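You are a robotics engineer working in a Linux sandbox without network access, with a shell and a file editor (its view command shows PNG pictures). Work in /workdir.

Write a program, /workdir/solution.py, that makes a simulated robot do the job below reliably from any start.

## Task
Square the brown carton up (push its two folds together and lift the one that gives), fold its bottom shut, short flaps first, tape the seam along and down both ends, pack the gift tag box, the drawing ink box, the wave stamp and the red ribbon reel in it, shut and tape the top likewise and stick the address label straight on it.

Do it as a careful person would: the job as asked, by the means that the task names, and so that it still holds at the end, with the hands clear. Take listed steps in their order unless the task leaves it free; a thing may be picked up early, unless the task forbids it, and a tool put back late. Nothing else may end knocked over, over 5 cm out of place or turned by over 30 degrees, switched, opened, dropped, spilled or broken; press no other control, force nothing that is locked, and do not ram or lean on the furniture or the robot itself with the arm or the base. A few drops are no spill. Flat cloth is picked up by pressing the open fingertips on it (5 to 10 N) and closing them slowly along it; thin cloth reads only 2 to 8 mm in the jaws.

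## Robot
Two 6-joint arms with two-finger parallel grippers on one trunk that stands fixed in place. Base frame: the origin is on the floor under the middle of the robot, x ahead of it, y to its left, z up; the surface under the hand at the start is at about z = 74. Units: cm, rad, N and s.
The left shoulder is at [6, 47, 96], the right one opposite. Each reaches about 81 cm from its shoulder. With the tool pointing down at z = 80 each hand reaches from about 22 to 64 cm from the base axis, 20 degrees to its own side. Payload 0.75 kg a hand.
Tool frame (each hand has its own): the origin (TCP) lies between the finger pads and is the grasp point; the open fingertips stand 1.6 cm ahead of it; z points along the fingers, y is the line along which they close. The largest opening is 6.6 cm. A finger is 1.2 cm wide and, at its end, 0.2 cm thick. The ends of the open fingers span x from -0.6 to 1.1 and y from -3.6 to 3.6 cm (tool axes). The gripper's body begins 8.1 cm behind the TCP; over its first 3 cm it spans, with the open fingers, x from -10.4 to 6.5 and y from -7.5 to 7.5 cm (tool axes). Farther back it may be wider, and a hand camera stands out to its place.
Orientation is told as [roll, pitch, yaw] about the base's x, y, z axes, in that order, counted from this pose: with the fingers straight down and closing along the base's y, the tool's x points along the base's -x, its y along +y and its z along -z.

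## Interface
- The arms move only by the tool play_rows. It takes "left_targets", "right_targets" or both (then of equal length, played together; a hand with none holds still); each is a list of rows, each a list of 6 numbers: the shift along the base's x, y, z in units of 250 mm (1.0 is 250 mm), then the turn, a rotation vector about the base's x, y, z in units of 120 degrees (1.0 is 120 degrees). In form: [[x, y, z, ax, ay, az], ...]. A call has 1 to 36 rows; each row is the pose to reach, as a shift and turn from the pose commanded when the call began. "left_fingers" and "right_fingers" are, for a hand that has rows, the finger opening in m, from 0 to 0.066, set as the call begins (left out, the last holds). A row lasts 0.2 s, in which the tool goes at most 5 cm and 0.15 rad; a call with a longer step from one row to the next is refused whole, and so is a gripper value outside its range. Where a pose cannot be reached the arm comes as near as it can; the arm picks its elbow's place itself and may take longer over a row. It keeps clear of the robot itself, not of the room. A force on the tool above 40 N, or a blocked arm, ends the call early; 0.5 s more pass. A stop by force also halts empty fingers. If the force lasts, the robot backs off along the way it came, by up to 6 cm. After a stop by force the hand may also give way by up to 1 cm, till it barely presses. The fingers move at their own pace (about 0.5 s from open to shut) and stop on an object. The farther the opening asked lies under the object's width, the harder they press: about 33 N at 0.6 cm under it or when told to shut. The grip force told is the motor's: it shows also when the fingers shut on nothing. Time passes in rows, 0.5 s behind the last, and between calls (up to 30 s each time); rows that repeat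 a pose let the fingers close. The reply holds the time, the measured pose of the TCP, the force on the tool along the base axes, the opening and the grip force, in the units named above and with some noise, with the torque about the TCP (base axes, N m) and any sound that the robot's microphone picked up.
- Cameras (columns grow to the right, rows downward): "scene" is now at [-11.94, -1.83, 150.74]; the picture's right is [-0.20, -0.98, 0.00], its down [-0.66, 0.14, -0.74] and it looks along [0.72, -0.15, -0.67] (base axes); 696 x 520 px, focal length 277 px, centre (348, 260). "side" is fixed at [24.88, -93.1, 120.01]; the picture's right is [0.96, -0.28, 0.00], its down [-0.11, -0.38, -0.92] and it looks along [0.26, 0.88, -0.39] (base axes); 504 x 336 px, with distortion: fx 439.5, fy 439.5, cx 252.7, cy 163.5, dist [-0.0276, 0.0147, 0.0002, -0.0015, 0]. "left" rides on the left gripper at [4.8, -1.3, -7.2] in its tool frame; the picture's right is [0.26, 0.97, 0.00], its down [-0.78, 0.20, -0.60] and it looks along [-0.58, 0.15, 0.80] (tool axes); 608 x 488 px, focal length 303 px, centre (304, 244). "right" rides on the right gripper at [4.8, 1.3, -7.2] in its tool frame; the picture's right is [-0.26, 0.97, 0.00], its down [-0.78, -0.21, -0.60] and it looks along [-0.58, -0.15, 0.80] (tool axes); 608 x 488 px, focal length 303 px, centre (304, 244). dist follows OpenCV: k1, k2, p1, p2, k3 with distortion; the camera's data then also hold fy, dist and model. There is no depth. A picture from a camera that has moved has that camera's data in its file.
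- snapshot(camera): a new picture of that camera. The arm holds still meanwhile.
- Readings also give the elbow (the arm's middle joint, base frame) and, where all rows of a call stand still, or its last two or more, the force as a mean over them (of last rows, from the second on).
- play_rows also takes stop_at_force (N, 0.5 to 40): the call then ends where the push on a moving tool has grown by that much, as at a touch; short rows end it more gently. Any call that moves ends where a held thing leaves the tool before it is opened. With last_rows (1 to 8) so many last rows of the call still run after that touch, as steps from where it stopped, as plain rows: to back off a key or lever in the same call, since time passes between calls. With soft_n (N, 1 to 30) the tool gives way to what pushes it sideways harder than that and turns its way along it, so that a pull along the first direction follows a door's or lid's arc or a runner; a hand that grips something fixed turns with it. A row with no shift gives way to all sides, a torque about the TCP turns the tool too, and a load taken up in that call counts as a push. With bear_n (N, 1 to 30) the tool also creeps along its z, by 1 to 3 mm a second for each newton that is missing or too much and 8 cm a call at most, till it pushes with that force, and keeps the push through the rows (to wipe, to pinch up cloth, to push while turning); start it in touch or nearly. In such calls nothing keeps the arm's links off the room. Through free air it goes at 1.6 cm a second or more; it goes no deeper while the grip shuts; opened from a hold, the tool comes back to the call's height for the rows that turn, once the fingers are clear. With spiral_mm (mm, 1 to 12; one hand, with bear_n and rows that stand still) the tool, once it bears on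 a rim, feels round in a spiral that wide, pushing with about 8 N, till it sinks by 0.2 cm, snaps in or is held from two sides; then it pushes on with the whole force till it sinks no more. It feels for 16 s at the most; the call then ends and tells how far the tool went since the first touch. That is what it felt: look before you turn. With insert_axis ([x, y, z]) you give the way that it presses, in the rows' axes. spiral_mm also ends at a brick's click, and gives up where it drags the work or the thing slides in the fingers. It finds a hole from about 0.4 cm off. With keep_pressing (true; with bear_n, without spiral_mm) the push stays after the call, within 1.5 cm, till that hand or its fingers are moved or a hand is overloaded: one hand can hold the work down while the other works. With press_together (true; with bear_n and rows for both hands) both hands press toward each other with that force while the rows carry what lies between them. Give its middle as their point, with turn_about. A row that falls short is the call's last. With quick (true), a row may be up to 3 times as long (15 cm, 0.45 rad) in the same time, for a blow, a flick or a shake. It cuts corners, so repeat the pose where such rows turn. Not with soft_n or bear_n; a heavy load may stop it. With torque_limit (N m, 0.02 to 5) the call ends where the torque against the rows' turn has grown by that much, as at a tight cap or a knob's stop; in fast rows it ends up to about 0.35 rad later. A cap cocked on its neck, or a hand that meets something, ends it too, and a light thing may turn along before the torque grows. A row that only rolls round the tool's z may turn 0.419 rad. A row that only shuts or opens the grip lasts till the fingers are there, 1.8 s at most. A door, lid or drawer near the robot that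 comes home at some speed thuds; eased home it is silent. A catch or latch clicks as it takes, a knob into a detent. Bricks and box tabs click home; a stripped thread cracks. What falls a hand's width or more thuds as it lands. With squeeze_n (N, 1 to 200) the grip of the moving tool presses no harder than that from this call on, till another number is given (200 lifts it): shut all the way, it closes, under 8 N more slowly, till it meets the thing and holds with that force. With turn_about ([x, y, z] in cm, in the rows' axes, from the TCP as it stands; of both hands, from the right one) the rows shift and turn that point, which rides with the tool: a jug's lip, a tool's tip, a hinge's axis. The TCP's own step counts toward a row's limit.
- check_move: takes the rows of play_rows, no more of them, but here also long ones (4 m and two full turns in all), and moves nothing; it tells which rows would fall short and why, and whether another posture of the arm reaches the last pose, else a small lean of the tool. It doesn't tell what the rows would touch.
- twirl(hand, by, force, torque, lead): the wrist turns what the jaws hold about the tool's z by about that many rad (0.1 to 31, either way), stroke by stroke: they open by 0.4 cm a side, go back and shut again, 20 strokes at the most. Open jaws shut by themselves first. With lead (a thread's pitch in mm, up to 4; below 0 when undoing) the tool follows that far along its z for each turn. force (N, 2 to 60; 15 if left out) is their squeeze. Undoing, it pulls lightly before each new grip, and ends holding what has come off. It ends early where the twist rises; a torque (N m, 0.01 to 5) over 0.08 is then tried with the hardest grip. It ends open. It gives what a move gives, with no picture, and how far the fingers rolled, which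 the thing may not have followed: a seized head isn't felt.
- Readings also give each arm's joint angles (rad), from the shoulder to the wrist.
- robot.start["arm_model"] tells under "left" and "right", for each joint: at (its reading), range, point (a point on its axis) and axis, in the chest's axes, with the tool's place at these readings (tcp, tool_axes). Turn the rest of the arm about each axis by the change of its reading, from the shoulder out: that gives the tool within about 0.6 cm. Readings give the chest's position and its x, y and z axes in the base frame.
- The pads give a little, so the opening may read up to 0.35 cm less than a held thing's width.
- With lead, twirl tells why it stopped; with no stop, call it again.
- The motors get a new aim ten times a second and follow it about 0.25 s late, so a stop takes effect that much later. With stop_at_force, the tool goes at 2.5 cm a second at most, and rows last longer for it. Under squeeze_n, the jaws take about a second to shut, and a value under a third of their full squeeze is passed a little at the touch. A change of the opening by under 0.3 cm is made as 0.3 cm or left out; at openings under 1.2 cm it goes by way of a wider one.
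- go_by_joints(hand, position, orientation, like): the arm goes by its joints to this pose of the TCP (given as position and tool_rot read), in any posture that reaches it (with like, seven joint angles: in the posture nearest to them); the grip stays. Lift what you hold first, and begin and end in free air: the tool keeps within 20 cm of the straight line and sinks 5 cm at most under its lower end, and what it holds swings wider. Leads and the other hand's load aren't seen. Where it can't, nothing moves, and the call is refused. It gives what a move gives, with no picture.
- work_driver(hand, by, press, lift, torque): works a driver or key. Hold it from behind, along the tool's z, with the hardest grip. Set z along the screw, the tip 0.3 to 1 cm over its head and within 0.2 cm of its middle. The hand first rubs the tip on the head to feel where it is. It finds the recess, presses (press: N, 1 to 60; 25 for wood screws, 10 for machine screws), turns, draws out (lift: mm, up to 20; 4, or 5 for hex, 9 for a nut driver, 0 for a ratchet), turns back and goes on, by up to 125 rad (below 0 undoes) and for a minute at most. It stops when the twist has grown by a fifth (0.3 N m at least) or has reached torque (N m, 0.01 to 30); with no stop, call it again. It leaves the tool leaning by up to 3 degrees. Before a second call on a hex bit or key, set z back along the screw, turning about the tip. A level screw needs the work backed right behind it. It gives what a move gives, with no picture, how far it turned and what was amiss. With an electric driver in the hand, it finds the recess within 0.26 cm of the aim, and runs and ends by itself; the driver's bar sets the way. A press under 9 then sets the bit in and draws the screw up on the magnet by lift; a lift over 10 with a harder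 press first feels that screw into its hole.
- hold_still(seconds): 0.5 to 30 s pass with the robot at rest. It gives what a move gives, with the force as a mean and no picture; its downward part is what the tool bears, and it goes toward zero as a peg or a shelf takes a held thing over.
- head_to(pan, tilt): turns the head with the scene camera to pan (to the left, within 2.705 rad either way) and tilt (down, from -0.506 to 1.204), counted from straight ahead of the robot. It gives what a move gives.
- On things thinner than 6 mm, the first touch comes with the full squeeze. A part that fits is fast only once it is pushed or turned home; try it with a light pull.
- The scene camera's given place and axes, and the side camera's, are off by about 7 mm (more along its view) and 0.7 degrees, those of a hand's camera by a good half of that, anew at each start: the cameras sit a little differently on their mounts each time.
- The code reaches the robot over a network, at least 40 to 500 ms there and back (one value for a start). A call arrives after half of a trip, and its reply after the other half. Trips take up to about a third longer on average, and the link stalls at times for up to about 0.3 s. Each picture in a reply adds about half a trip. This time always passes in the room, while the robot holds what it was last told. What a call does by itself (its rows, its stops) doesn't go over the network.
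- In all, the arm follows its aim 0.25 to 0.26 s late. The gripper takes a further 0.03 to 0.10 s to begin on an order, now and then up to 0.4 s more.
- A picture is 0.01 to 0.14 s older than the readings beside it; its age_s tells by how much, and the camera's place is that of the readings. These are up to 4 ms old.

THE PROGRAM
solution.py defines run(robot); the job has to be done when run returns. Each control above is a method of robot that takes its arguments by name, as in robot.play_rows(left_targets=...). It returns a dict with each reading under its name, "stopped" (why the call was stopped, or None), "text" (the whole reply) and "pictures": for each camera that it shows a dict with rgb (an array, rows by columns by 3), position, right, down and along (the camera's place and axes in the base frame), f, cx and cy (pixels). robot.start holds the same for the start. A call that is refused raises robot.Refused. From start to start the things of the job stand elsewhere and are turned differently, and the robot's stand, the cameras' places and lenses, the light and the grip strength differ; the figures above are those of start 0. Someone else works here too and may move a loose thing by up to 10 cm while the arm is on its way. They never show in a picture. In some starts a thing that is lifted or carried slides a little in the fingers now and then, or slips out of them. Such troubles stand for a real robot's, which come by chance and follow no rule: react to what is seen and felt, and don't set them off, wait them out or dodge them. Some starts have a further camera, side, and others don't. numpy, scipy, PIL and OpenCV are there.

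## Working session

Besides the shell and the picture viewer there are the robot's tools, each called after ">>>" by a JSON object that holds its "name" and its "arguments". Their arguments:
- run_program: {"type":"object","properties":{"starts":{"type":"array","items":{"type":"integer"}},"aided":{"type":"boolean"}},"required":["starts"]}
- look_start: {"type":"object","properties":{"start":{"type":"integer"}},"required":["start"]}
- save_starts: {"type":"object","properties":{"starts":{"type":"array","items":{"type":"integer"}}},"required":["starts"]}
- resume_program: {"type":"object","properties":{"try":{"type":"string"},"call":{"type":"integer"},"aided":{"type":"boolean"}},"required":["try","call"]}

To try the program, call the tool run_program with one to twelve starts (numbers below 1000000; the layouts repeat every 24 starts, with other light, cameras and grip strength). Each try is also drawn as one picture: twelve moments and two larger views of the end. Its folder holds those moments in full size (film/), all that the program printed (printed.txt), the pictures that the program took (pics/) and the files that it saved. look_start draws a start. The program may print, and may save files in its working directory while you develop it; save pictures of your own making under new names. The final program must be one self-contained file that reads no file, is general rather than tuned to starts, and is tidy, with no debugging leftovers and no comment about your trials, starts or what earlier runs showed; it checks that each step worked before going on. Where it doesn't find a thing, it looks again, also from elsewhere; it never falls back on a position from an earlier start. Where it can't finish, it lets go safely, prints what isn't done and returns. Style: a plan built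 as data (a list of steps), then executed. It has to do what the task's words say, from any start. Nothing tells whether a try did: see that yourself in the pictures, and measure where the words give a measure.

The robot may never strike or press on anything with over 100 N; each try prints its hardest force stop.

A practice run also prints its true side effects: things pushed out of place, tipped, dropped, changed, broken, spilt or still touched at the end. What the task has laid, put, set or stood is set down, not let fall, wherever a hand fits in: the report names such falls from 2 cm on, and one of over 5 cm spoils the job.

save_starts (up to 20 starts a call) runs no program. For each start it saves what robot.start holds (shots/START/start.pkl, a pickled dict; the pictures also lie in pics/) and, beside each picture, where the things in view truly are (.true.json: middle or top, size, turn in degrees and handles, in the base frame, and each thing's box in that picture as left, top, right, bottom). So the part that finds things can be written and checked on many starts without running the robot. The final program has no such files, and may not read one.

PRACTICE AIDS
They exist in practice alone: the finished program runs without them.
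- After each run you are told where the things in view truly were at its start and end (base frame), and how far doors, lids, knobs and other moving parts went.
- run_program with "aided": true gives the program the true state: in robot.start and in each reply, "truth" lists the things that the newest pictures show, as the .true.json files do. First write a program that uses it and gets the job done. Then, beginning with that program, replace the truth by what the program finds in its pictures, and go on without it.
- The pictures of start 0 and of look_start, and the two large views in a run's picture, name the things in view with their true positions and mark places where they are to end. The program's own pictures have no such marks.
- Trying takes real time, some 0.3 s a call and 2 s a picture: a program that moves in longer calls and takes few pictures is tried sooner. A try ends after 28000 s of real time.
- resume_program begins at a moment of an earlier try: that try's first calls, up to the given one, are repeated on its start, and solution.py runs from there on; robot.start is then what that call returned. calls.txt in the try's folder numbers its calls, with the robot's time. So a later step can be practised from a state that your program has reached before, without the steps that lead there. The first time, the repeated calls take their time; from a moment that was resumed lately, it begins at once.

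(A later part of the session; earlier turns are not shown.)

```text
Trouble in "leave off": stopped in row 6 (right hand): the held thing left the tool; the commanded pose is now
Not done: tape the bottom; lay the tape gun aside; check the bottom tape; slide the carton between the hands; 
pictures 174 last step: tape the bottom 838

start 0: the program ran to its end; ended at 720 s after 434 calls; force stops 0; side effects: none; picture: runs/083_start0/film.png
truly, at the start (base frame, cm): gift tag box middle [37.2, 4.9, 75.5], turned -83.0 degrees; brown carton inside top [41.5, -15.5, 81.3], turned -102.0 degrees; drawing ink box middle [35.5, 14.3, 76.7], turned -104.0 degrees; wave stamp middle [50.5, 0.3, 75.3], turned -180.0 degrees; red ribbon reel middle [46.3, 13.1, 75.2], turned 11.0 degrees; address label middle [63.5, 6.5, 81.5], turned -89.0 degrees; brown carton back bottom flap middle [34.5, -28.3, 75.1], turned to 0.0 degrees (shut 90.0, open 0.0); brown carton right bottom flap middle [34.3, -31.3, 74.4], turned to -0.0 degrees (shut 90.0, open 0.0); brown carton back wall middle [43.0, -30.1, 75.1], turned to 178.0 degrees (shut 90.0, open 0.0); brown carton front bottom flap middle [37.4, -14.6, 74.2], turned to 0.0 degrees (shut 90.0, open 0.0); brown carton left bottom flap middle [38.4, -11.8, 74.8], turned to 0.0 degrees (shut 90.0, open 0.0); brown carton right wall middle [42.3, -33.0, 74.4], turned to 2.0 degrees (shut 90.0, open 0.0); brown carton left wall middle [46.4, -13.4, 74.8], turned to 2.0 degrees (shut 90.0, open 0.0); brown carton back top flap middle [51.4, -31.8, 75.1], turned to 0.0 degrees (shut 90.0, open 0.0); brown carton right top flap middle [50.4, -34.7, 74.4], turned to -0.0 degrees (shut 90.0, open 0.0);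 brown carton front top flap middle [54.3, -18.2, 74.2], turned to 0.0 degrees (shut 90.0, open 0.0)
truly, at the end (base frame, cm): brown carton middle [41.4, -14.2, 86.1], turned -30.0 degrees; gift tag box middle [36.5, -89.9, 75.5], turned 125.0 degrees; brown carton inside top [44.9, -7.9, 90.6], turned -30.0 degrees; drawing ink box middle [48.6, -88.8, 76.7], turned 101.0 degrees; wave stamp middle [36.2, -77.8, 75.3], turned 170.0 degrees; red ribbon reel middle [48.0, -76.7, 75.2], turned -84.0 degrees; address label middle [63.5, 6.5, 81.5], turned -89.0 degrees; blue tape gun middle [50.4, -61.6, 76.9], turned 0.0 degrees; brown carton left wall middle [36.3, -3.1, 86.1], turned to 87.2 degrees (shut 90.0, open 0.0); brown carton left bottom flap middle [39.3, -5.0, 90.9], turned to 88.5 degrees (shut 90.0, open 0.0); brown carton back bottom flap middle [47.6, -4.5, 93.3], turned to 53.2 degrees (shut 90.0, open 0.0); brown carton back wall middle [49.0, -2.0, 86.1], turned to 92.8 degrees (shut 90.0, open 0.0); brown carton left top flap middle [36.3, -3.0, 77.9], turned to -1.0 degrees (shut 90.0, open 0.0); brown carton front bottom flap middle [42.4, -12.4, 94.1], turned to 35.7 degrees (shut 90.0, open 0.0); brown carton back top flap middle [48.7, -2.5, 77.5], turned to 8.3 degrees (shut 90.0, open 0.0); brown carton right bottom flap middle [51.0, -11.2, 90.8], turned to 88.9 degrees (shut 90.0, open 0.0)
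truly, parts that move: brown carton back bottom flap turns from 90 (shut) to 0 (open) degrees: 0 at the start, -2.3 to 90.4 on the way, 53.2 at the end; brown carton right bottom flap turns from 90 (shut) to 0 (open) degrees: -0 at the start, -0 to 152.2 on the way, 88.9 at the end; brown carton back wall turns from 90 (shut) to 0 (open) degrees: 178 at the start, 45 to 178 on the way, 92.8 at the end; brown carton front bottom flap turns from 90 (shut) to 0 (open) degrees: 0 at the start, -5.2 to 73.2 on the way, 35.7 at the end; brown carton left bottom flap turns from 90 (shut) to 0 (open) degrees: 0 at the start, 0 to 150.1 on the way, 88.5 at the end; brown carton right wall turns from 90 (shut) to 0 (open) degrees: 2 at the start, 2 to 135 on the way, 87.2 at the end; brown carton left wall turns from 90 (shut) to 0 (open) degrees: 2 at the start, 2 to 135 on the way, 87.2 at the end; brown carton back top flap turns from 90 (shut) to 0 (open) degrees: 0 at the start, -0.1 to 19.4 on the way, 8.3 at the end
Trouble in "fold the long bottom flaps": stopped in row 2 (left hand): the arm was blocked (hand on something 
Trouble in "fold the long bottom flaps": a long flap still stands
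Trouble in "fold the long bottom flaps": a long flap still stands
Trouble in "fold the long bottom flaps": the flap is not in the fingers
Not done: fold the long bottom flaps; tape the bottom; lay the tape gun aside; check the bottom tape; slide th
pictures 64 last step: fold the long bottom flaps 434

start 4: the program ran to its end; ended at 850 s after 611 calls; force stops 0; side effects: none; picture: runs/083_start4/film.png
truly, at the start (base frame, cm): gift tag box middle [40.0, 2.3, 75.5], turned 150.0 degrees; brown carton inside top [51.1, -16.5, 81.3], turned -88.0 degrees; drawing ink box middle [37.2, 14.1, 76.7], turned 36.0 degrees; wave stamp middle [53.4, 4.0, 75.3], turned 48.0 degrees; red ribbon reel middle [50.7, 15.7, 75.2], turned -139.0 degrees; address label middle [64.0, 9.8, 81.5], turned -87.0 degrees; brown carton left bottom flap middle [47.2, -13.6, 74.8], turned to 0.0 degrees (shut 90.0, open 0.0); brown carton front bottom flap middle [47.0, -16.7, 74.2], turned to 0.0 degrees (shut 90.0, open 0.0); brown carton back bottom flap middle [47.5, -30.6, 75.1], turned to 0.0 degrees (shut 90.0, open 0.0); brown carton left wall middle [55.5, -13.3, 74.8], turned to 2.0 degrees (shut 90.0, open 0.0); brown carton right bottom flap middle [48.0, -33.6, 74.4], turned to -0.0 degrees (shut 90.0, open 0.0); brown carton back wall middle [56.1, -30.3, 75.1], turned to 178.0 degrees (shut 90.0, open 0.0); brown carton left top flap middle [63.7, -13.0, 74.8], turned to 0.0 degrees (shut 90.0, open 0.0); brown carton front top flap middle [64.2, -16.0, 74.2], turned to 0.0 degrees (shut 90.0, open 0.0); label feeder middle [66.6, 9.9, 77.7], turned -87.0 degrees; brown carton back top flap middle [64.7, -30.0, 75.1], turned to 0.0 degrees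 (shut 90.0, open 0.0)
truly, at the end (base frame, cm): brown carton middle [31.9, -7.6, 86.1], turned -20.0 degrees; gift tag box middle [48.1, -77.3, 75.5], turned -36.0 degrees; brown carton inside top [34.3, -0.9, 90.6], turned -20.0 degrees; drawing ink box middle [48.1, -89.3, 76.7], turned -80.0 degrees; wave stamp middle [36.3, -89.5, 75.3], turned -89.0 degrees; red ribbon reel middle [36.0, -78.0, 75.2], turned -164.0 degrees; address label middle [64.0, 9.8, 81.5], turned -87.0 degrees; brown carton back bottom flap middle [36.4, 3.0, 93.3], turned to 53.1 degrees (shut 90.0, open 0.0); brown carton back wall middle [37.4, 5.6, 86.1], turned to 92.8 degrees (shut 90.0, open 0.0); brown carton left bottom flap middle [28.4, 1.1, 90.9], turned to 88.0 degrees (shut 90.0, open 0.0); brown carton left wall middle [25.1, 2.5, 86.1], turned to 87.2 degrees (shut 90.0, open 0.0); brown carton right bottom flap middle [40.9, -3.1, 90.8], turned to 90.0 degrees (shut 90.0, open 0.0); brown carton back top flap middle [37.2, 5.1, 77.5], turned to 8.2 degrees (shut 90.0, open 0.0); brown carton front bottom flap middle [32.5, -6.1, 94.4], turned to 27.0 degrees (shut 90.0, open 0.0); blue tape gun middle [54.0, -47.3, 76.9], turned 19.0 degrees; brown carton left top flap middle [25.1, 2.5, 77.9], turned to -0.1 degrees (shut 90.0, open 0.0)
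truly, parts that move: brown carton left bottom flap turns from 90 (shut) to 0 (open) degrees: 0 at the start, 0 to 150.6 on the way, 88 at the end; brown carton front bottom flap turns from 90 (shut) to 0 (open) degrees: 0 at the start, 0 to 67 on the way, 27 at the end; brown carton back bottom flap turns from 90 (shut) to 0 (open) degrees: 0 at the start, -1.4 to 90.4 on the way, 53.1 at the end; brown carton left wall turns from 90 (shut) to 0 (open) degrees: 2 at the start, 2 to 135 on the way, 87.2 at the end; brown carton right bottom flap turns from 90 (shut) to 0 (open) degrees: -0 at the start, -0 to 156.6 on the way, 90 at the end; brown carton back wall turns from 90 (shut) to 0 (open) degrees: 178 at the start, 45 to 178 on the way, 92.8 at the end; brown carton left top flap turns from 90 (shut) to 0 (open) degrees: 0 at the start, -0.8 to 0 on the way, -0.1 at the end; brown carton front top flap turns from 90 (shut) to 0 (open) degrees: 0 at the start, -6 to 2.4 on the way, -1.1 at the end
Trouble in "tape the bottom": the tape does not stick
Trouble in "tape the bottom": the tape gun is not to be seen in the hand
Trouble in "tape the bottom": the tape does not stick
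Trouble in "tape the bottom": the tape does not stick
Not done: tape the bottom; lay the tape gun aside; check the bottom tape; slide the carton between the hands; 
pictures 129 last step: tape the bottom 611

start 16: the program ran to its end; ended at 1009 s after 764 calls; force stops 0; side effects: none; picture: runs/083_start16/film.png
truly, at the start (base frame, cm): brown carton middle [44.0, -8.9, 74.2], turned -96.0 degrees; gift tag box middle [31.6, 12.9, 75.5], turned 161.0 degrees; brown carton inside top [39.6, -8.4, 81.3], turned -96.0 degrees; drawing ink box middle [32.4, 22.5, 76.7], turned 101.0 degrees; wave stamp middle [42.7, 10.4, 75.3], turned 177.0 degrees; red ribbon reel middle [43.6, 17.3, 75.2], turned -77.0 degrees; address label middle [53.5, 11.9, 81.5], turned -104.0 degrees; brown carton left bottom flap middle [36.1, -5.0, 74.8], turned to 0.0 degrees (shut 90.0, open 0.0); brown carton front bottom flap middle [35.4, -7.9, 74.2], turned to 0.0 degrees (shut 90.0, open 0.0); brown carton back bottom flap middle [33.9, -21.8, 75.1], turned to 0.0 degrees (shut 90.0, open 0.0); brown carton left wall middle [44.3, -5.9, 74.8], turned to 2.0 degrees (shut 90.0, open 0.0); brown carton back wall middle [42.5, -22.8, 75.1], turned to 178.0 degrees (shut 90.0, open 0.0); brown carton left top flap middle [52.5, -6.8, 74.8], turned to 0.0 degrees (shut 90.0, open 0.0); brown carton front top flap middle [52.6, -9.8, 74.2], turned to 0.0 degrees (shut 90.0, open 0.0); brown carton back top flap middle [51.1, -23.7, 75.1], turned to 0.0 degrees (shut 90.0, open 0.0); label feeder middle [56.1, 11.3, 77.7], turned -104.0 degrees
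truly, at the end (base frame, cm): brown carton middle [27.0, -4.6, 86.1], turned -28.0 degrees; gift tag box middle [44.7, -76.4, 75.5], turned -38.0 degrees; brown carton inside top [30.4, 1.8, 90.6], turned -28.0 degrees; drawing ink box middle [32.8, -77.3, 76.7], turned -50.0 degrees; wave stamp middle [44.7, -88.3, 75.3], turned -49.0 degrees; red ribbon reel middle [32.6, -89.0, 75.2], turned 166.0 degrees; address label middle [53.5, 11.9, 81.5], turned -104.0 degrees; brown carton back bottom flap middle [33.1, 5.3, 93.4], turned to 52.3 degrees (shut 90.0, open 0.0); brown carton back wall middle [34.4, 7.8, 86.1], turned to 92.8 degrees (shut 90.0, open 0.0); brown carton left bottom flap middle [24.8, 4.6, 91.0], turned to 87.1 degrees (shut 90.0, open 0.0); brown carton left wall middle [21.8, 6.5, 86.1], turned to 87.2 degrees (shut 90.0, open 0.0); brown carton right bottom flap middle [36.6, -1.4, 90.9], turned to 88.7 degrees (shut 90.0, open 0.0); brown carton back top flap middle [34.1, 7.3, 77.5], turned to 8.6 degrees (shut 90.0, open 0.0); brown carton front bottom flap middle [27.2, -4.3, 94.8], turned to 4.4 degrees (shut 90.0, open 0.0); blue tape gun middle [52.3, -45.3, 76.9], turned 20.0 degrees; brown carton left top flap middle [21.7, 6.5, 77.9], turned to -1.1 degrees (shut 90.0, open 0.0)
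truly, parts that move: brown carton left bottom flap turns from 90 (shut) to 0 (open) degrees: 0 at the start, 0 to 146.1 on the way, 87.1 at the end; brown carton front bottom flap turns from 90 (shut) to 0 (open) degrees: 0 at the start, -0.3 to 14.7 on the way, 4.4 at the end; brown carton back bottom flap turns from 90 (shut) to 0 (open) degrees: 0 at the start, -1.4 to 90.4 on the way, 52.3 at the end; brown carton left wall turns from 90 (shut) to 0 (open) degrees: 2 at the start, 2 to 135 on the way, 87.2 at the end; brown carton back wall turns from 90 (shut) to 0 (open) degrees: 178 at the start, 45 to 178 on the way, 92.8 at the end; brown carton left top flap turns from 90 (shut) to 0 (open) degrees: 0 at the start, -1.3 to 0 on the way, -1.1 at the end; brown carton front top flap turns from 90 (shut) to 0 (open) degrees: 0 at the start, -4.1 to 7.1 on the way, 0.8 at the end; brown carton back top flap turns from 90 (shut) to 0 (open) degrees: 0 at the start, -0.3 to 19.5 on the way, 8.6 at the end
Trouble in "fold the long bottom flaps": stopped in row 2 (left hand): the arm was blocked (hand on something 
Trouble in "fold the long bottom flaps": a long flap still stands
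Trouble in "tape the bottom": stopped in row 5 (right hand): the arm was blocked; the commanded pose is now th
Trouble in "recover": stopped in row 4 (right hand): the arm was blocked; the commanded pose is now the measur
Trouble in "tape the bottom": the tape does not stick
Trouble in "tape the bottom": the tape does not stick
Trouble in "tape the bottom": the tape does not stick
Not done: tape the bottom; lay the tape gun aside; check the bottom tape; slide the carton between the hands; 
pictures 149 last step: tape the bottom 764

start 2: the program ran to its end; ended at 777 s after 610 calls; force stops 0; side effects: none; picture: runs/083_start2/film.png
truly, at the start (base frame, cm): brown carton middle [42.1, -20.0, 74.2], turned -64.0 degrees; gift tag box middle [40.9, -1.5, 75.5], turned 42.0 degrees; brown carton inside top [38.1, -22.0, 81.3], turned -64.0 degrees; drawing ink box middle [36.1, 8.6, 76.7], turned -2.0 degrees; wave stamp middle [63.5, -19.9, 75.3], turned -174.0 degrees; red ribbon reel middle [47.4, 8.0, 75.2], turned -93.0 degrees; address label middle [58.8, 2.6, 81.5], turned -83.0 degrees; brown carton left bottom flap middle [33.4, -20.9, 74.8], turned to 0.0 degrees (shut 90.0, open 0.0); brown carton front bottom flap middle [34.3, -23.8, 74.2], turned to 0.0 degrees (shut 90.0, open 0.0); brown carton left wall middle [40.8, -17.3, 74.8], turned to 2.0 degrees (shut 90.0, open 0.0); brown carton back bottom flap middle [40.5, -36.4, 75.1], turned to 0.0 degrees (shut 90.0, open 0.0); brown carton back wall middle [48.3, -32.6, 75.1], turned to 178.0 degrees (shut 90.0, open 0.0); brown carton right bottom flap middle [42.2, -38.9, 74.4], turned to -0.0 degrees (shut 90.0, open 0.0); brown carton left top flap middle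 [48.2, -13.7, 74.8], turned to 0.0 degrees (shut 90.0, open 0.0); brown carton front top flap middle [49.9, -16.2, 74.2], turned to 0.0 degrees (shut 90.0, open 0.0); brown carton back top flap middle [56.0, -28.8, 75.1], turned to 0.0 degrees (shut 90.0, open 0.0)
truly, at the end (base frame, cm): brown carton middle [28.8, -9.3, 86.1], turned -22.0 degrees; gift tag box middle [36.2, -90.1, 75.5], turned -54.0 degrees; brown carton inside top [31.4, -2.6, 90.6], turned -22.0 degrees; drawing ink box middle [48.2, -89.2, 76.7], turned -135.0 degrees; wave stamp middle [35.8, -78.2, 75.3], turned 170.0 degrees; red ribbon reel middle [56.8, -78.5, 75.2], turned -134.0 degrees; address label middle [58.8, 2.6, 81.5], turned -83.0 degrees; brown carton back bottom flap middle [33.6, 1.2, 93.4], turned to 51.7 degrees (shut 90.0, open 0.0); brown carton back wall middle [34.7, 3.8, 86.1], turned to 92.8 degrees (shut 90.0, open 0.0); brown carton left bottom flap middle [25.5, -0.4, 90.9], turned to 88.1 degrees (shut 90.0, open 0.0); brown carton left wall middle [22.3, 1.1, 86.1], turned to 87.2 degrees (shut 90.0, open 0.0); blue tape gun middle [50.8, -50.7, 76.9], turned 4.0 degrees; brown carton back top flap middle [34.7, 3.9, 77.5], turned to -0.9 degrees (shut 90.0, open 0.0); brown carton right bottom flap middle [37.9, -5.0, 90.9], turned to 88.7 degrees (shut 90.0, open 0.0); brown carton front bottom flap middle [29.4, -7.7, 94.3], turned to 29.2 degrees (shut 90.0, open 0.0); brown carton left top flap middle [22.3, 1.1, 77.9], turned to 0.0 degrees (shut 90.0, open 0.0)
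truly, parts that move: brown carton left bottom flap turns from 90 (shut) to 0 (open) degrees: 0 at the start, 0 to 152.3 on the way, 88.1 at the end; brown carton front bottom flap turns from 90 (shut) to 0 (open) degrees: 0 at the start, -1.5 to 70.7 on the way, 29.2 at the end; brown carton left wall turns from 90 (shut) to 0 (open) degrees: 2 at the start, 2 to 135 on the way, 87.2 at the end; brown carton back bottom flap turns from 90 (shut) to 0 (open) degrees: 0 at the start, -1.4 to 91 on the way, 51.7 at the end; brown carton back wall turns from 90 (shut) to 0 (open) degrees: 178 at the start, 45 to 178 on the way, 92.8 at the end; brown carton right bottom flap turns from 90 (shut) to 0 (open) degrees: -0 at the start, -0 to 154.3 on the way, 88.7 at the end; brown carton left top flap turns from 90 (shut) to 0 (open) degrees: 0 at the start, 0 to 0 on the way, 0 at the end; brown carton front top flap turns from 90 (shut) to 0 (open) degrees: 0 at the start, -6.8 to 1.3 on the way, -1.3 at the end
Trouble in "tape the bottom": the tape does not stick
Trouble in "tape the bottom": the tape does not stick
Trouble in "tape the bottom": the tape does not stick
Trouble in "tape the bottom": the tape does not stick
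Not done: tape the bottom; lay the tape gun aside; check the bottom tape; slide the carton between the hands; 
pictures 147 last step: tape the bottom 610

start 12: the program ran to its end; ended at 498 s after 345 calls; force stops 0; side effects: none; picture: runs/083_start12/film.png
truly, at the start (base frame, cm): brown carton middle [51.1, -13.1, 74.2], turned -98.0 degrees; gift tag box middle [33.9, 15.4, 75.5], turned 96.0 degrees; brown carton inside top [46.7, -12.4, 81.3], turned -98.0 degrees; drawing ink box middle [41.6, 10.5, 76.7], turned 5.0 degrees; wave stamp middle [51.7, 4.8, 75.3], turned -90.0 degrees; red ribbon reel middle [49.3, 17.2, 75.2], turned -8.0 degrees; address label middle [60.3, 10.1, 81.5], turned -84.0 degrees; brown carton back bottom flap middle [40.6, -25.7, 75.1], turned to 0.0 degrees (shut 90.0, open 0.0); brown carton front bottom flap middle [42.5, -11.8, 74.2], turned to 0.0 degrees (shut 90.0, open 0.0); brown carton right bottom flap middle [40.5, -28.7, 74.4], turned to -0.0 degrees (shut 90.0, open 0.0); brown carton left bottom flap middle [43.3, -8.9, 74.8], turned to 0.0 degrees (shut 90.0, open 0.0); brown carton back wall middle [49.1, -26.9, 75.1], turned to 178.0 degrees (shut 90.0, open 0.0); brown carton right wall middle [48.7, -29.9, 74.4], turned to 2.0 degrees (shut 90.0, open 0.0); brown carton left wall middle [51.5, -10.1, 74.8], turned to 2.0 degrees (shut 90.0, open 0.0); brown carton back top flap middle [57.7, -28.1, 75.1], turned to 0.0 degrees (shut 90.0, open 0.0); brown carton front top flap middle [59.6, -14.3, 74.2], turned to 0.0 degrees (shut 90.0, open 0.0)
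truly, at the end (base frame, cm): brown carton middle [41.7, -15.8, 74.2], turned -71.0 degrees; gift tag box middle [37.0, -77.9, 75.5], turned -45.0 degrees; brown carton inside top [37.5, -17.2, 81.3], turned -71.0 degrees; drawing ink box middle [37.1, -89.8, 76.7], turned -179.0 degrees; wave stamp middle [47.9, 5.9, 76.0], turned -97.0 degrees; red ribbon reel middle [48.2, -88.0, 75.2], turned -126.0 degrees; address label middle [60.3, 10.1, 81.5], turned -84.0 degrees; blue tape gun middle [50.8, -61.3, 76.9], turned 0.0 degrees; brown carton right bottom flap middle [39.3, -34.6, 74.4], turned to 0.2 degrees (shut 90.0, open 0.0); brown carton back bottom flap middle [38.0, -31.8, 75.1], turned to 0.0 degrees (shut 90.0, open 0.0); brown carton right wall middle [47.1, -32.0, 74.4], turned to 2.0 degrees (shut 90.0, open 0.0); brown carton back wall middle [46.2, -29.1, 75.1], turned to 178.0 degrees (shut 90.0, open 0.0); brown carton back top flap middle [54.4, -26.3, 75.1], turned to 0.0 degrees (shut 90.0, open 0.0); brown carton front bottom flap middle [33.5, -18.6, 74.2], turned to 0.1 degrees (shut 90.0, open 0.0); label feeder middle [62.9, 10.4, 77.7], turned -84.0 degrees
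truly, parts that move: brown carton back bottom flap turns from 90 (shut) to 0 (open) degrees: 0 at the start, 0 to 0 on the way, 0 at the end; brown carton front bottom flap turns from 90 (shut) to 0 (open) degrees: 0 at the start, 0 to 0.1 on the way, 0.1 at the end; brown carton right bottom flap turns from 90 (shut) to 0 (open) degrees: -0 at the start, -0 to 0.2 on the way, 0.2 at the end; brown carton left bottom flap turns from 90 (shut) to 0 (open) degrees: 0 at the start, 0 to 0 on the way, 0 at the end; brown carton back wall turns from 90 (shut) to 0 (open) degrees: 178 at the start, 178 to 178 on the way, 178 at the end; brown carton right wall turns from 90 (shut) to 0 (open) degrees: 2 at the start, 2 to 2 on the way, 2 at the end; brown carton left wall turns from 90 (shut) to 0 (open) degrees: 2 at the start, 2 to 2 on the way, 2 at the end; brown carton back top flap turns from 90 (shut) to 0 (open) degrees: 0 at the start, 0 to 0 on the way, 0 at the end
Trouble in "move the other goods aside": the wave stamp does not stay where it is seen
Trouble in "move the other goods aside": the wave stamp does not stay where it is seen
Trouble in "move the other goods aside": the wave stamp does not stay where it is seen
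Trouble in "move the other goods aside": the wave stamp does not stay where it is seen
Not done: move the other goods aside; square the carton up; stand it on its top flaps; fold the short bottom f
pictures 73 last step: move the other goods aside 345
```

```bash
cd /workdir; for d in runs/083_*; do echo == $d; grep 'TROUBLE\|ODD' $d/log.txt|cut -c1-200; grep '#' $d/log.txt|tail -1; done
```

```text
== runs/083_start0
556 TROUBLE in fold the long bottom flaps : stopped in row 2 (left hand): the arm was blocked (hand on something outside); the commanded pose is now the measured one ['fold_long_flaps:1853', 'fold_pai
614 TROUBLE in fold the long bottom flaps : a long flap still stands ['fold_long_flaps:1855']
689 TROUBLE in fold the long bottom flaps : a long flap still stands ['fold_long_flaps:1855']
709 TROUBLE in fold the long bottom flaps : the flap is not in the fingers ['fold_long_flaps:1852', 'bring_box:1739', 'swing:1726']
500 #296 fold the short bottom flaps
== runs/083_start1
499 TROUBLE in fold the long bottom flaps : stopped in row 2 (left hand): the arm was blocked (hand on something outside); the commanded pose is now the measured one ['fold_long_flaps:1853', 'fold_pai
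526 TROUBLE in fold the long bottom flaps : stopped in row 2 (left hand): the arm was blocked (hand on something outside); the commanded pose is now the measured one ['fold_long_flaps:1853', 'fold_pai
576 TROUBLE in fold the long bottom flaps : a long flap still stands ['fold_long_flaps:1855']
726 TROUBLE in tape the bottom : the tape does not stick ['tape_seam:1992', 'start_tape:1971']
801 TROUBLE in tape the bottom : the tape does not stick ['tape_seam:1992', 'start_tape:1971']
872 TROUBLE in tape the bottom : the tape does not stick ['tape_seam:1992', 'start_tape:1971']
948 TROUBLE in tape the bottom : the tape does not stick ['tape_seam:1992', 'start_tape:1971']
636 #439 fold the long bottom flaps
== runs/083_start10
562 TROUBLE in fold the long bottom flaps : a long flap still stands ['fold_long_flaps:1855']
581 TROUBLE in fold the long bottom flaps : the flap is not in the fingers ['fold_long_flaps:1852', 'bring_box:1739', 'swing:1726']
892 TROUBLE in turn it over : stopped in row 4 (right hand): the force on the tool passed its limit at 42 N (the readings are from after the stop); the commanded pose is now the me ['turn_over:2076', 
928 TROUBLE in turn it over : stopped in row 4 (right hand): the force on the tool passed its limit at 43 N (the readings are from after the stop); the commanded pose is now the me ['turn_over:2076', 
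990 TROUBLE in spread its long flaps : stopped in row 11 (right hand): the force on the tool passed its limit at 46 N (the readings are from after the stop); the commanded pose is now the m ['spread_f
1018 TROUBLE in spread its long flaps : the left hand cannot reach [48. -12. 96.] ['spread_flaps:2098', 'travel:454']
1022 TROUBLE in spread its long flaps : the left hand cannot reach [48. -12. 96.] ['spread_flaps:2098', 'travel:454']
1027 TROUBLE in spread its long flaps : the left hand cannot reach [48. -12. 96.] ['spread_flaps:2098', 'travel:454']
976 #618 turn it over
== runs/083_start12
387 TROUBLE in move the other goods aside : the wave stamp does not stay where it is seen ['move_aside:1323', 'move_one:1308', 'pick:1188']
422 TROUBLE in move the other goods aside : the wave stamp does not stay where it is seen ['move_aside:1323', 'move_one:1308', 'pick:1188']
456 TROUBLE in move the other goods aside : the wave stamp does not stay where it is seen ['move_aside:1323', 'move_one:1308', 'pick:1188']
491 TROUBLE in move the other goods aside : the wave stamp does not stay where it is seen ['move_aside:1323', 'move_one:1308', 'pick:1188']
159 #110 lay the flat carton out
== runs/083_start14
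661 TROUBLE in fold the long bottom flaps : stopped in row 2 (left hand): the arm was blocked (hand on something outside); the commanded pose is now the measured one ['fold_long_flaps:1853', 'fold_pai
752 TROUBLE in fold the long bottom flaps : a long flap still stands ['fold_long_flaps:1855']
882 TROUBLE in tape the bottom : the right arm cannot follow its path at [60. -12. 112.] ['tape_seam:1992', 'start_tape:1959', 'move:346']
987 TROUBLE in tape the bottom : the tape does not stick ['tape_seam:1992', 'start_tape:1971']
1086 TROUBLE in tape the bottom : the tape does not stick ['tape_seam:1992', 'start_tape:1971']
1185 TROUBLE in tape the bottom : the tape does not stick ['tape_seam:1992', 'start_tape:1971']
828 #454 fold the long bottom flaps
== runs/083_start16
579 TROUBLE in fold the long bottom flaps : stopped in row 2 (left hand): the arm was blocked (hand on something outside); the commanded pose is now the measured one ['fold_long_flaps:1853', 'fold_pai
650 TROUBLE in fold the long bottom flaps : a long flap still stands ['fold_long_flaps:1855']
762 TROUBLE in tape the bottom : stopped in row 5 (right hand): the arm was blocked; the commanded pose is now the measured one ['tape_seam:1992', 'start_tape:1967', 'roll_tape:1922']
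840 TROUBLE in tape the bottom : the tape does not stick ['tape_seam:1992', 'start_tape:1971']
912 TROUBLE in tape the bottom : the tape does not stick ['tape_seam:1992', 'start_tape:1971']
982 TROUBLE in tape the bottom : the tape does not stick ['tape_seam:1992', 'start_tape:1971']
710 #512 fold the long bottom flaps
== runs/083_start19
266 TROUBLE in move the other goods aside : the drawing ink box is not rightly in the fingers (0.0 cm) ['move_aside:1323', 'move_one:1308', 'pick:1182']
594 TROUBLE in fold the long bottom flaps : stopped in row 2 (left hand): the arm was blocked (hand on something outside); the commanded pose is now the measured one ['fold_long_flaps:1853', 'fold_pai
639 TROUBLE in fold the long bottom flaps : a long flap still stands ['fold_long_flaps:1855']
654 TROUBLE in fold the long bottom flaps : the flap is not in the fingers ['fold_long_flaps:1852', 'bring_box:1739', 'swing:1726']
843 TROUBLE in tape the bottom : the tape does not stick ['tape_seam:1992', 'start_tape:1971']
913 TROUBLE in tape the bottom : the tape does not stick ['tape_seam:1992', 'start_tape:1971']
982 TROUBLE in tape the bottom : the tape does not stick ['tape_seam:1992', 'start_tape:1971']
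1054 TROUBLE in tape the bottom : the tape does not stick ['tape_seam:1992', 'start_tape:1971']
733 #548 fold the long bottom flaps
== runs/083_start2
541 TROUBLE in tape the bottom : the tape does not stick ['tape_seam:1992', 'start_tape:1971']
611 TROUBLE in tape the bottom : the tape does not stick ['tape_seam:1992', 'start_tape:1971']
679 TROUBLE in tape the bottom : the tape does not stick ['tape_seam:1992', 'start_tape:1971']
749 TROUBLE in tape the bottom : the tape does not stick ['tape_seam:1992', 'start_tape:1971']
452 #322 fold the long bottom flaps
== runs/083_start4
647 TROUBLE in tape the bottom : the tape does not stick ['tape_seam:1992', 'start_tape:1971']
676 TROUBLE in tape the bottom : the tape gun is not to be seen in the hand ['tape_seam:1992', 'start_tape:1962']
749 TROUBLE in tape the bottom : the tape does not stick ['tape_seam:1992', 'start_tape:1971']
823 TROUBLE in tape the bottom : the tape does not stick ['tape_seam:1992', 'start_tape:1971']
556 #375 fold the long bottom flaps
== runs/083_start5
497 TROUBLE in fold the long bottom flaps : stopped in row 3 (left hand): the arm was blocked (hand on something outside); the commanded pose is now the measured one ['fold_long_flaps:1853', 'fold_pai
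567 TROUBLE in fold the long bottom flaps : a long flap still stands ['fold_long_flaps:1855']
668 TROUBLE in tape the bottom : stopped in row 2 (right hand): the arm was blocked; the commanded pose is now the measured one ['tape_seam:1992', 'start_tape:1960', 'settle:365']
738 TROUBLE in tape the bottom : the tape does not stick ['tape_seam:1992', 'start_tape:1971']
810 TROUBLE in tape the bottom : the tape does not stick ['tape_seam:1992', 'start_tape:1971']
821 TROUBLE in tape the bottom : the right hand cannot reach [42. -26. 110.] ['tape_seam:1989', 'travel:454']
623 #459 fold the long bottom flaps
```

```bash
cd /workdir; d=runs/083_start2; awk '$1>=385 && $1<=545' $d/log.txt | cut -c1-190 | grep -v 'part ' | head -70
```

```text
386 #273 fold the short bottom flaps
390 box [43.4 -14.5 -66.3 2.9 -0.7 -1.8 85.8 88.] 0.9 0.9 0.9
390 TRUE c [43.3 -14.4 86.1] ex -66.5 ez [-0.0, -0.0, -1.0] th 87 lb93 rb86
390 flaps ([-1.0, 50.0], 86) ([-1.0, -2.0], 93) ([50.0, 50.0], 56) ([50.0, -2.0], 64)
390 box [43.4 -14.5 -66.2 2.9 -0.7 -1.8 84.5 88.] 0.9 0.9 0.9
390 TRUE c [43.3 -14.4 86.1] ex -66.5 ez [-0.0, -0.0, -1.0] th 87 lb93 rb86
400 pinch right 0.2
411 box [43.4 -8.9 -28.4 2.5 -0.5 -2. 85.5 88.] 0.9 0.9 0.9
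411 TRUE c [43.3 -8.9 86.1] ex -28.6 ez [-0.0, 0.0, -1.0] th 87 lb93 rb86
432 folded L [45.3 -6. 93.1] d [0.4 -0.4 1.2] F [4. -3. 19.] w 0.0 R [39.3 -16.2 93.2] d [0.4 0.2 1.1] F [1. -1. -2.] w 6.6
432 TRUE c [43.2 -8.3 86.1] ex -27.8 ez [0.0, 0.0, -1.0] th 90 bb90 lb90 rb90
446 folded L [43.9 -6.7 92.5] d [-1.1 -1.1 0.6] F [-2. -2. 20.] w 0.0 R [41.8 -11.6 93.8] d [0.4 0.4 1.9] F [2. 1. 14.] w 6.6
446 TRUE c [43.9 -7.1 86.] ex -27.9 ez [-0.0, -0.0, -1.0] th 90 bb91 bt12 fb71 ft-6 lb98 rb99
452 box [45. -5.7 -28.2 0.5 53.3 42.7 83. 88.] 0.9 0.9 0.9
452 TRUE c [44.9 -5.6 86.1] ex -28.0 ez [-0.0, 0.0, -1.0] th 89 bb54 fb38 lb88 rb88
452 flaps ([-0.0, -0.0], 60) ([-0.0, 42.0], 74) ([53.0, 0.0], 79) ([53.0, 42.0], 93)
452 #322 fold the long bottom flaps
452 box [45. -5.7 -28.3 0.5 53.4 42.3 82.5 88.] 0.9 0.9 0.9
452 TRUE c [44.9 -5.6 86.1] ex -28.0 ez [-0.0, 0.0, -1.0] th 89 bb54 fb38 lb88 rb88
461 gun (42, 180) [41.8 -63. 0.] [41.6 -63.2 0.4] ([[41.2, -63.6, 76.9]], 1.0)
492 felt left 2.2 0.60
494 box [44.6 -5.9 -27.8 0.4 95.1 94. 90.4 90.] 0.8 0.9 0.7
494 TRUE c [44.5 -5.9 86.1] ex -27.7 ez [-0.0, -0.0, -1.0] th 89 bb90 fb32 lb90 rb90
499 gun est [14.6 1.2 1.8] bank -6 TRUE [15.1 1.1 1.6] bank -6 yaw 2 lean 11 F [4. 6. -4.] 1.0 -5.3
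502 gun est [14.8 0.5 1.8] bank -1 TRUE [15.1 0.7 1.8] bank -2 yaw 0 lean 11 F [0. -1. -3.] -0.0 0.3
505 stage 15 -3 4 w 2.2 0
505 gun est [14.8 0.7 -3.3] bank -2 TRUE [15. 1. -3.4] bank -3 yaw 0 lean 3 F [-2. -2. -4.] -0.0 0.1
507 stage 14.5 -6 0 w 2.2 0
507 gun est [14.2 0.3 -6.3] bank -2 TRUE [14.4 0.1 -6.4] bank -2 yaw 2 lean -1 F [-3. -3. -4.] 0.0 -0.2
509 stage 11.6 -6 0 w 2.2 0
509 gun est [10.3 0.2 -7.2] bank -2 TRUE [11.6 0.6 -7.4] bank -2 yaw -1 lean -1 F [11. 8. -3.] -0.1 0.1
510 stage 11.6 -4 3 w 2.2 0
510 gun est [10.2 0.1 -5.4] bank -1 TRUE [11.8 0.4 -5.7] bank -2 yaw 2 lean 3 F [11. 8. -3.] -0.0 0.2
512 stage 11.6 -2 6 w 2.2 0
512 gun est [10.1 0. -3.7] bank -1 TRUE [11.5 0.4 -3.9] bank -2 yaw 1 lean 5 F [8. 5. -6.] -0.0 0.1
514 stage 15 -3 4 w 2.2 0
514 gun est [14.9 0.1 -3.2] bank -2 TRUE [14.5 0.2 -3.4] bank -3 yaw 1 lean 4 F [-5. -6. -7.] -0.2 -0.0
516 stage 14.5 -6 0 w 2.2 0
516 gun est [14.3 -0.2 -6.1] bank -2 TRUE [13.9 -0.6 -6.4] bank -2 yaw 5 lean 0 F [-0. -0. -2.] -0.1 0.0
518 stage 11.6 -6 0 w 2.2 0
518 gun est [10.8 -0.1 -7.] bank -1 TRUE [11.7 -0.3 -7.6] bank -2 yaw 4 lean 2 F [12. 8. -3.] -0.1 0.3
520 stage 11.6 -4 3 w 2.2 0
520 gun est [10.8 -0.2 -5.3] bank -1 TRUE [11.6 0.4 -5.6] bank -3 yaw -2 lean 5 F [10. 6. -4.] -0.0 0.3
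522 stage 11.6 -2 6 w 2.2 0
522 gun est [10.7 -0.3 -3.7] bank -1 TRUE [11.6 0.1 -4.] bank -2 yaw 2 lean 8 F [8. 3. -6.] -0.0 0.2
524 stage 15 -3 4 w 2.2 0
524 gun est [14.8 0.6 -3.2] bank -3 TRUE [13.3 0.8 -3.6] bank -4 yaw -1 lean 4 F [-6. -6. -7.] -0.2 -0.4
526 stage 14.5 -6 0 w 2.2 0
526 gun est [14.1 0.2 -6.1] bank -2 TRUE [12.5 0.1 -6.5] bank -3 yaw -1 lean 0 F [-0. -0. -0.] -0.0 -0.4
528 stage 11.6 -6 0 w 2.3 0
528 gun est [11.5 -0.8 -7.1] bank -1 TRUE [11.4 -0.7 -7.8] bank -2 yaw 2 lean 4 F [12. 8. -3.] -0.1 0.7
529 stage 11.6 -4 3 w 2.3 0
529 gun est [11.4 -0.1 -5.1] bank -1 TRUE [11.6 0.2 -5.8] bank -3 yaw 2 lean 7 F [11. 8. -4.] -0.1 0.3
531 stage 11.6 -2 6 w 2.3 0
531 gun est [11.5 0. -3.2] bank -1 TRUE [11.4 0.3 -3.7] bank -3 yaw 2 lean 10 F [11. 8. -3.] -0.1 0.3
533 stage 15 -3 4 w 2.2 0
533 gun est [14.8 0.5 -3.3] bank -2 TRUE [11.9 0.5 -3.8] bank -4 yaw 2 lean 4 F [-5. -7. -7.] -0.2 -0.3
535 stage 14.5 -6 0 w 2.2 0
535 gun est [14.4 0.1 -6.2] bank -3 TRUE [11.6 0.1 -6.8] bank -4 yaw -2 lean 0 F [2. 0. -1.] 0.0 -0.7
537 stage 11.6 -6 0 w 2.3 0
537 gun est [12.3 -0.7 -7.1] bank -1 TRUE [11.6 -0.5 -8.] bank -3 yaw 1 lean 5 F [13. 7. -3.] -0.1 0.6
539 stage 11.6 -4 3 w 2.3 0
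539 gun est [12. -0.2 -5.3] bank -1 TRUE [11.6 0.1 -6.1] bank -3 yaw 2 lean 8 F [10. 5. -6.] -0.1 0.4
541 stage 11.6 -2 6 w 2.3 0
541 gun est [11.9 -0.1 -3.6] bank -1 TRUE [11.7 0.2 -4.4] bank -3 yaw 2 lean 11 F [9. 2. -7.] -0.1 0.2
541 TROUBLE in tape the bottom : the tape does not stick ['tape_seam:1992', 'start_tape:1971']
```

```bash
cd /workdir; d=runs/083_start2; awk '$2>=405 && $2<=447' $d/trace.txt | cut -c1-200
```

```text
285 405 swing>grip>stay R [39.6 -15.2 96.2] d[-0.1 0.2 0.2] F[-2 -2 -1] w3.02
286 406 bring_box>swing>move R [39.6 -15.4 101.2] d[-0 0.2 -0.1] F[-0 0 -2] w3.02
287 407 travel>lift>move R [39.6 -15.4 102.4] d[-0 0.2 -0.1] F[1 1 -2] w3.02
288 411 find_box>park>travel R [34 -52 103] d[0.1 0.4 1.3] F[3 -1 2] w3.02
290 415 fold_long_flaps>fold_pair>travel L [48.7 1.3 101.7] d[-0.1 -0.1 -0.3] F[-6 4 -1] w0.0 R [37.6 -19 101.7] d[0.1 0.1 1.2] F[-0 -1 1] w6.59
291 416 fold_pair>travel>move L [48.7 1.3 97.3] d[0 -0.1 -0.4] F[0 1 2] w0.0 R [37.6 -19 97.3] d[0.2 0.2 1.2] F[1 1 2] w6.59
292 417 fold_pair>settle>stay L [48.7 1.3 97.3] d[-0.1 -0.1 -0.4] F[0 0 1] w0.0 R [37.6 -19 97.3] d[-0.1 0.1 0.2] F[0 0 2] w6.59
293 418 fold_pair>settle>stay L [48.7 1.3 97.3] d[-0 0.1 -0.4] F[-2 2 -1] w0.0
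294 419 fold_pair>settle>stay L [48.7 1.3 97.3] d[0.1 -0 0.2] F[-4 2 -2] w0.0
295 421 fold_long_flaps>fold_pair>move L [47.5 -1 97.4] d[0.1 -0.1 0.5] F[-5 5 -0] w0.0 R [39 -16.4 92.2] d[0.1 0.1 0.3] F[-3 -2 1] w6.59
296 422 fold_long_flaps>fold_pair>move L [47.4 -1.1 97.5] d[0.1 -0.2 0.5] F[-5 5 -1] w0.0 R [39 -16.4 92.2] d[0.1 0.1 0.3] F[-5 -4 0] w6.59
297 423 fold_long_flaps>fold_pair>move L [46.7 -2.4 97.4] d[0.5 0.2 0.5] F[-2 8 0] w0.0 R [39 -16.4 92.2] d[0.1 0.1 0.3] F[-4 -5 1] w6.59
298 424 fold_long_flaps>fold_pair>move L [46.1 -3.5 96.9] d[0.9 0.6 0.2] F[-0 8 2] w0.0 R [39 -16.4 92.2] d[0.2 0.1 0.3] F[-6 -7 1] w6.59
299 425 fold_pair>keep_up>stay L [46.1 -3.5 96.9] d[-0 -0.1 -0.4] F[6 2 4] w0.0 R [39 -16.4 92.2] d[0.2 0.2 0.3] F[-2 -5 0] w6.59
300 426 fold_long_flaps>fold_pair>move L [45.5 -4.5 96.2] d[0.2 0.4 -0.2] F[1 7 7] w0.0 R [39 -16.4 92.2] d[0.2 0.2 0.4] F[-1 -3 0] w6.59
301 427 fold_long_flaps>fold_pair>move L [45.1 -5.4 95.2] d[0.1 0.2 -0.5] F[-0 6 6] w0.0 R [39 -16.4 92.2] d[0 0.1 0.2] F[-3 -4 -2] w6.59
302 428 fold_long_flaps>fold_pair>move L [44.9 -5.7 93.8] d[-1.3 -0.9 -0.7] F[-1 1 8] w0.0 R [39 -16.4 92.2] d[0.1 0.2 0.5] F[2 -0 -3] w6.59
303 430 fold_long_flaps>fold_pair>move L [44.9 -5.6 91.9] d[0.4 -0.4 1.3] F[4 -4 20] w0.0 R [39 -16.4 92.2] d[0.3 0.2 1 ] F[2 -0 -3] w6.59
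304 432 fold_long_flaps>fold_pair>stay L [44.9 -5.6 91.9] d[0.4 -0.4 1.2] F[4 -3 19] w0.0 R [39 -16.4 92.2] d[0.4 0.2 1.1] F[1 -1 -2] w6.59
306 434 fold_long_flaps>fold_pair>move R [38.5 -17.4 97.4] d[0.3 0.2 1.1] F[-0 2 -3] w6.59
307 435 fold_pair>settle>stay R [38.5 -17.4 97.4] d[-0.1 0 0.6] F[3 0 1] w6.59
308 436 fold_pair>settle>stay R [38.5 -17.4 97.4] d[0 0 -0.1] F[-0 -0 2] w6.59
309 437 fold_long_flaps>fold_pair>move L [44.9 -5.6 91.9] d[-0.7 -1.2 1.2] F[2 -2 19] w0.0 R [38.9 -16.5 97.5] d[-0.1 0.3 -0.1] F[-3 -3 0] w6.59
310 438 fold_long_flaps>fold_pair>move L [44.9 -5.6 91.9] d[-1.5 -1.6 0.8] F[1 -1 18] w0.0 R [39.6 -15.3 97.4] d[-0 0.3 -0.3] F[-4 -3 0] w6.59
311 439 fold_long_flaps>fold_pair>move L [44.9 -5.6 91.9] d[-1.4 -1.4 0.8] F[0 5 19] w0.0 R [40.2 -14.1 96.9] d[0.1 -0.1 -0.4] F[-6 -7 3] w6.59
312 440 fold_long_flaps>fold_pair>move L [44.9 -5.6 91.9] d[-1.2 -1.3 0.8] F[1 4 21] w0.0 R [40.8 -13.1 96.2] d[0.2 -0.3 -0.5] F[-6 -9 4] w6.59
313 442 fold_long_flaps>fold_pair>move L [44.9 -5.6 91.9] d[-1.1 -1.1 0.8] F[-4 8 20] w0.0 R [41.2 -12.3 95.2] d[0.2 -0.2 -0 ] F[-6 -8 7] w6.59
314 443 fold_long_flaps>fold_pair>move L [44.9 -5.6 91.9] d[-1.1 -1 0.7] F[-3 3 21] w0.0 R [41.4 -12 93.8] d[0.3 0.1 0.7] F[-4 -5 8] w6.59
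315 444 fold_long_flaps>fold_pair>move L [44.9 -5.6 91.9] d[-1.1 -1.1 0.7] F[-2 -1 20] w0.0 R [41.4 -12 91.9] d[0.4 0.4 1.9] F[1 1 14] w6.59
316 446 fold_long_flaps>fold_pair>stay L [44.9 -5.6 91.9] d[-1.1 -1.1 0.6] F[-2 -2 20] w0.0 R [41.4 -12 91.9] d[0.4 0.4 1.9] F[2 1 14] w6.59
```

```bash
cd /workdir; d=runs/083_start10; awk '$1>=640 && $1<=800' $d/log.txt | cut -c1-150 | grep -v 'part \|stage' | head -36; for s in 1 4 5 14 16 19; do echo S$s; grep -A2 'felt left' runs/083_start$s/log.txt | grep 'felt\|TRUE' | tail -4 | cut -c1-130 | sed 's/ez.*th/th/'; done
```

```text
658 folded L [45.2 -5.3 93.1] d [0.2 -0.1 1.2] F [3. -1. 17.] w 0.0 R [39.1 -15.7 92.1] d [0.1 0.2 -0.] F [-1. -0. 0.] w 6.6
658 TRUE c [44.2 -8.5 86.1] ex -28.8 ez [0.0, 0.0, -1.0] th 87 bb90 fb44 ft5 lb90 rb90
671 folded L [45.3 -5.2 92.9] d [0.2 -0.1 1.] F [-2. 1. 17.] w 0.0 R [41.8 -11.3 93.2] d [0.4 0.3 1.3] F [-1. -0. 18.] w 6.6
671 TRUE c [43.7 -9.6 86.] ex -29.0 ez [0.0, 0.01, -1.0] th 87 bb90 bt-9 fb90 ft14 lb90 rb90
678 box [43.9 -8.4 -29. 2.5 54.8 54.7 86. 88.] 0.8 0.9 1.0
678 TRUE c [44.2 -8.6 86.1] ex -29.2 ez [-0.0, 0.0, -1.0] th 87 bb53 fb52 lb89 rb90
678 flaps ([0.0, 0.0], 49) ([0.0, 56.0], 54) ([55.0, 0.0], 69) ([55.0, 56.0], 80)
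678 #433 fold the long bottom flaps
678 box [43.9 -8.4 -29. 2.5 54.7 56.6 86.2 88.] 0.8 0.9 1.0
678 TRUE c [44.2 -8.6 86.1] ex -29.2 ez [-0.0, 0.0, -1.0] th 87 bb53 fb52 lb89 rb90
687 gun (42, 180) [41.8 -63. 0.] [41.5 -63.3 0.9] ([[41.3, -62.9, 76.9]], 0.0)
717 felt left 1.4 0.72
719 box [44.3 -8. -29.4 3.3 96.7 90.3 92.2 90.] 0.9 0.9 0.7
719 TRUE c [44.3 -8.4 86.1] ex -29.3 ez [0.0, 0.0, -1.0] th 87 bb90 fb90 lb90 rb90
726 gun est [14.7 -1.1 2.1] bank 4 TRUE [14.7 -1. 2.5] bank 5 yaw 0 lean 11 F [-2. -3. -8.] -0.4 4.6
728 gun est [14.8 -0.2 2.] bank 0 TRUE [15. 0.2 2.4] bank 0 yaw -1 lean 11 F [6. 9. -1.] 0.0 0.4
732 gun est [14.5 -0.1 -2.5] bank 0 TRUE [14.8 0.2 -2.1] bank 0 yaw -2 lean 3 F [-3. -4. -4.] -0.0 0.2
734 gun est [14. 0.1 -5.1] bank 0 TRUE [14.4 0.5 -4.7] bank -1 yaw 0 lean 0 F [1. -0. -2.] 0.1 0.3
736 gun est [10.7 -0.2 -5.9] bank 0 TRUE [11.6 0.3 -5.7] bank -1 yaw 0 lean 0 F [11. 7. -2.] -0.0 0.1
738 gun est [10.6 -0.1 -4.4] bank 0 TRUE [11.5 0.5 -4.1] bank -1 yaw -1 lean 3 F [7. 3. -7.] -0.0 -0.0
740 gun est [10.6 0.2 -2.3] bank 0 TRUE [11.6 0.8 -2.1] bank -1 yaw 0 lean 6 F [6. 1. -8.] -0.0 0.1
743 gun est [10.2 0.5 0.4] bank -1 TRUE [11. 1.2 0.5] bank -2 yaw -2 lean 9 F [4. 1. -5.] -0.1 -0.1
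745 gun est [11.4 0. 2.2] bank -1 TRUE [11.8 0.5 2.4] bank -1 yaw -1 lean 12 F [2. 2. -6.] 0.0 -0.6
748 gun est [9.2 -0.3 2.3] bank 0 TRUE [9.6 0.1 2.5] bank -1 yaw -2 lean 17 F [4. 8. -2.] 0.1 -0.1
749 gun est [8.7 -0.4 0.9] bank 1 TRUE [9. 0. 1.2] bank 0 yaw -1 lean 18 F [3. 6. 0.] -0.0 0.1
751 gun est [7.4 -0.4 1.3] bank 1 TRUE [7.5 0.1 1.2] bank 0 yaw -1 lean 21 F [4. 6. 3.] 0.0 -0.1
754 gun est [5.5 -0.1 1.3] bank 0 TRUE [5.9 0.3 1.2] bank 0 yaw 0 lean 25 F [2. 6. 2.] 0.0 -0.0
762 felt left 0.5 0.07
766 gun est [2.2 0.1 1.4] bank 0 TRUE [2.5 0.4 1.2] bank 0 yaw 0 lean 31 F [1. 5. 1.] 0.0 0.0
769 gun est [-2. -0.2 1.5] bank 0 TRUE [-1.7 0.1 1.2] bank 0 yaw 0 lean 36 F [1. -0. -2.] 0.0 0.0
772 gun est [-4.6 -0.2 1.3] bank 1 TRUE [-4.4 0.2 1.2] bank 1 yaw 1 lean 44 F [2. -5. 0.] 0.0 0.0
774 gun est [-8. 0.3 1.3] bank 0 TRUE [-7.8 0.7 1.1] bank 0 yaw 1 lean 46 F [1. -4. -1.] 0.0 0.0
783 felt left 0.5 0.04
787 gun est [-10.2 0.3 2.2] bank 0 TRUE [-10. 1. 1.9] bank -1 yaw 0 lean 50 F [3. -4. -5.] 0.1 0.3
790 gun est [-12.9 0.3 1.8] bank -1 TRUE [-12.6 1.2 1.7] bank -1 yaw 1 lean 54 F [3. -5. -5.] 0.2 0.3
792 gun est [-12.8 0.3 -0.2] bank -1 TRUE [-12.6 1.2 -0.5] bank -1 yaw 1 lean 56 F [0. 1. -2.] 0.0 0.0
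S1
825 felt left 0.9 0.52
826 TRUE c [39. -4.8 86.1] ex -24.7 th 87 bb90 bt10 fb29 lb90 rb90
897 felt left 0.9 0.56
898 TRUE c [35.3 -4. 86.1] ex -21.1 th 87 bb90 bt10 fb28 lb90 rb90
S4
700 felt left 0.9 0.47
702 TRUE c [41.1 -3.3 86.1] ex -26.8 th 87 bb90 bt10 fb27 lb90 rb90
774 felt left 0.9 0.49
775 TRUE c [38.3 -1.9 86.1] ex -22.8 th 87 bb90 bt10 fb26 lb90 rb90
S5
691 felt left 0.9 0.64
693 TRUE c [45.3 -7.5 86.1] ex -27.6 th 87 bb90 bt13 fb34 lb90 rb90
761 felt left 0.5 0.62
762 TRUE c [40.7 -6.1 86.1] ex -29.2 th 87 bb90 bt11 fb27 lb90 rb90
S14
1018 felt left 0.9 0.65
1020 TRUE c [41.8 -5.4 86.1] ex -24.3 th 87 bb90 fb28 lb90 rb91
1116 felt left 0.9 0.60
1118 TRUE c [38.4 -4.4 86.1] ex -17.8 th 87 bb90 fb28 lb90 rb91
S16
866 felt left 1.4 0.34
867 TRUE c [37. -1.2 86.1] ex -33.9 th 87 bb90 bt12 lb90 rb90
936 felt left 0.9 0.43
937 TRUE c [34. 0.7 86.1] ex -31.2 th 87 bb90 bt12 lb90 rb90
S19
936 felt left 0.9 0.62
937 TRUE c [39.8 -5.5 86.1] ex -27.0 th 87 bb90 fb28 lb90 rb90
1006 felt left 1.4 0.57
1008 TRUE c [37. -4.7 86.1] ex -22.3 th 87 bb90 fb30 lb90 rb90
```

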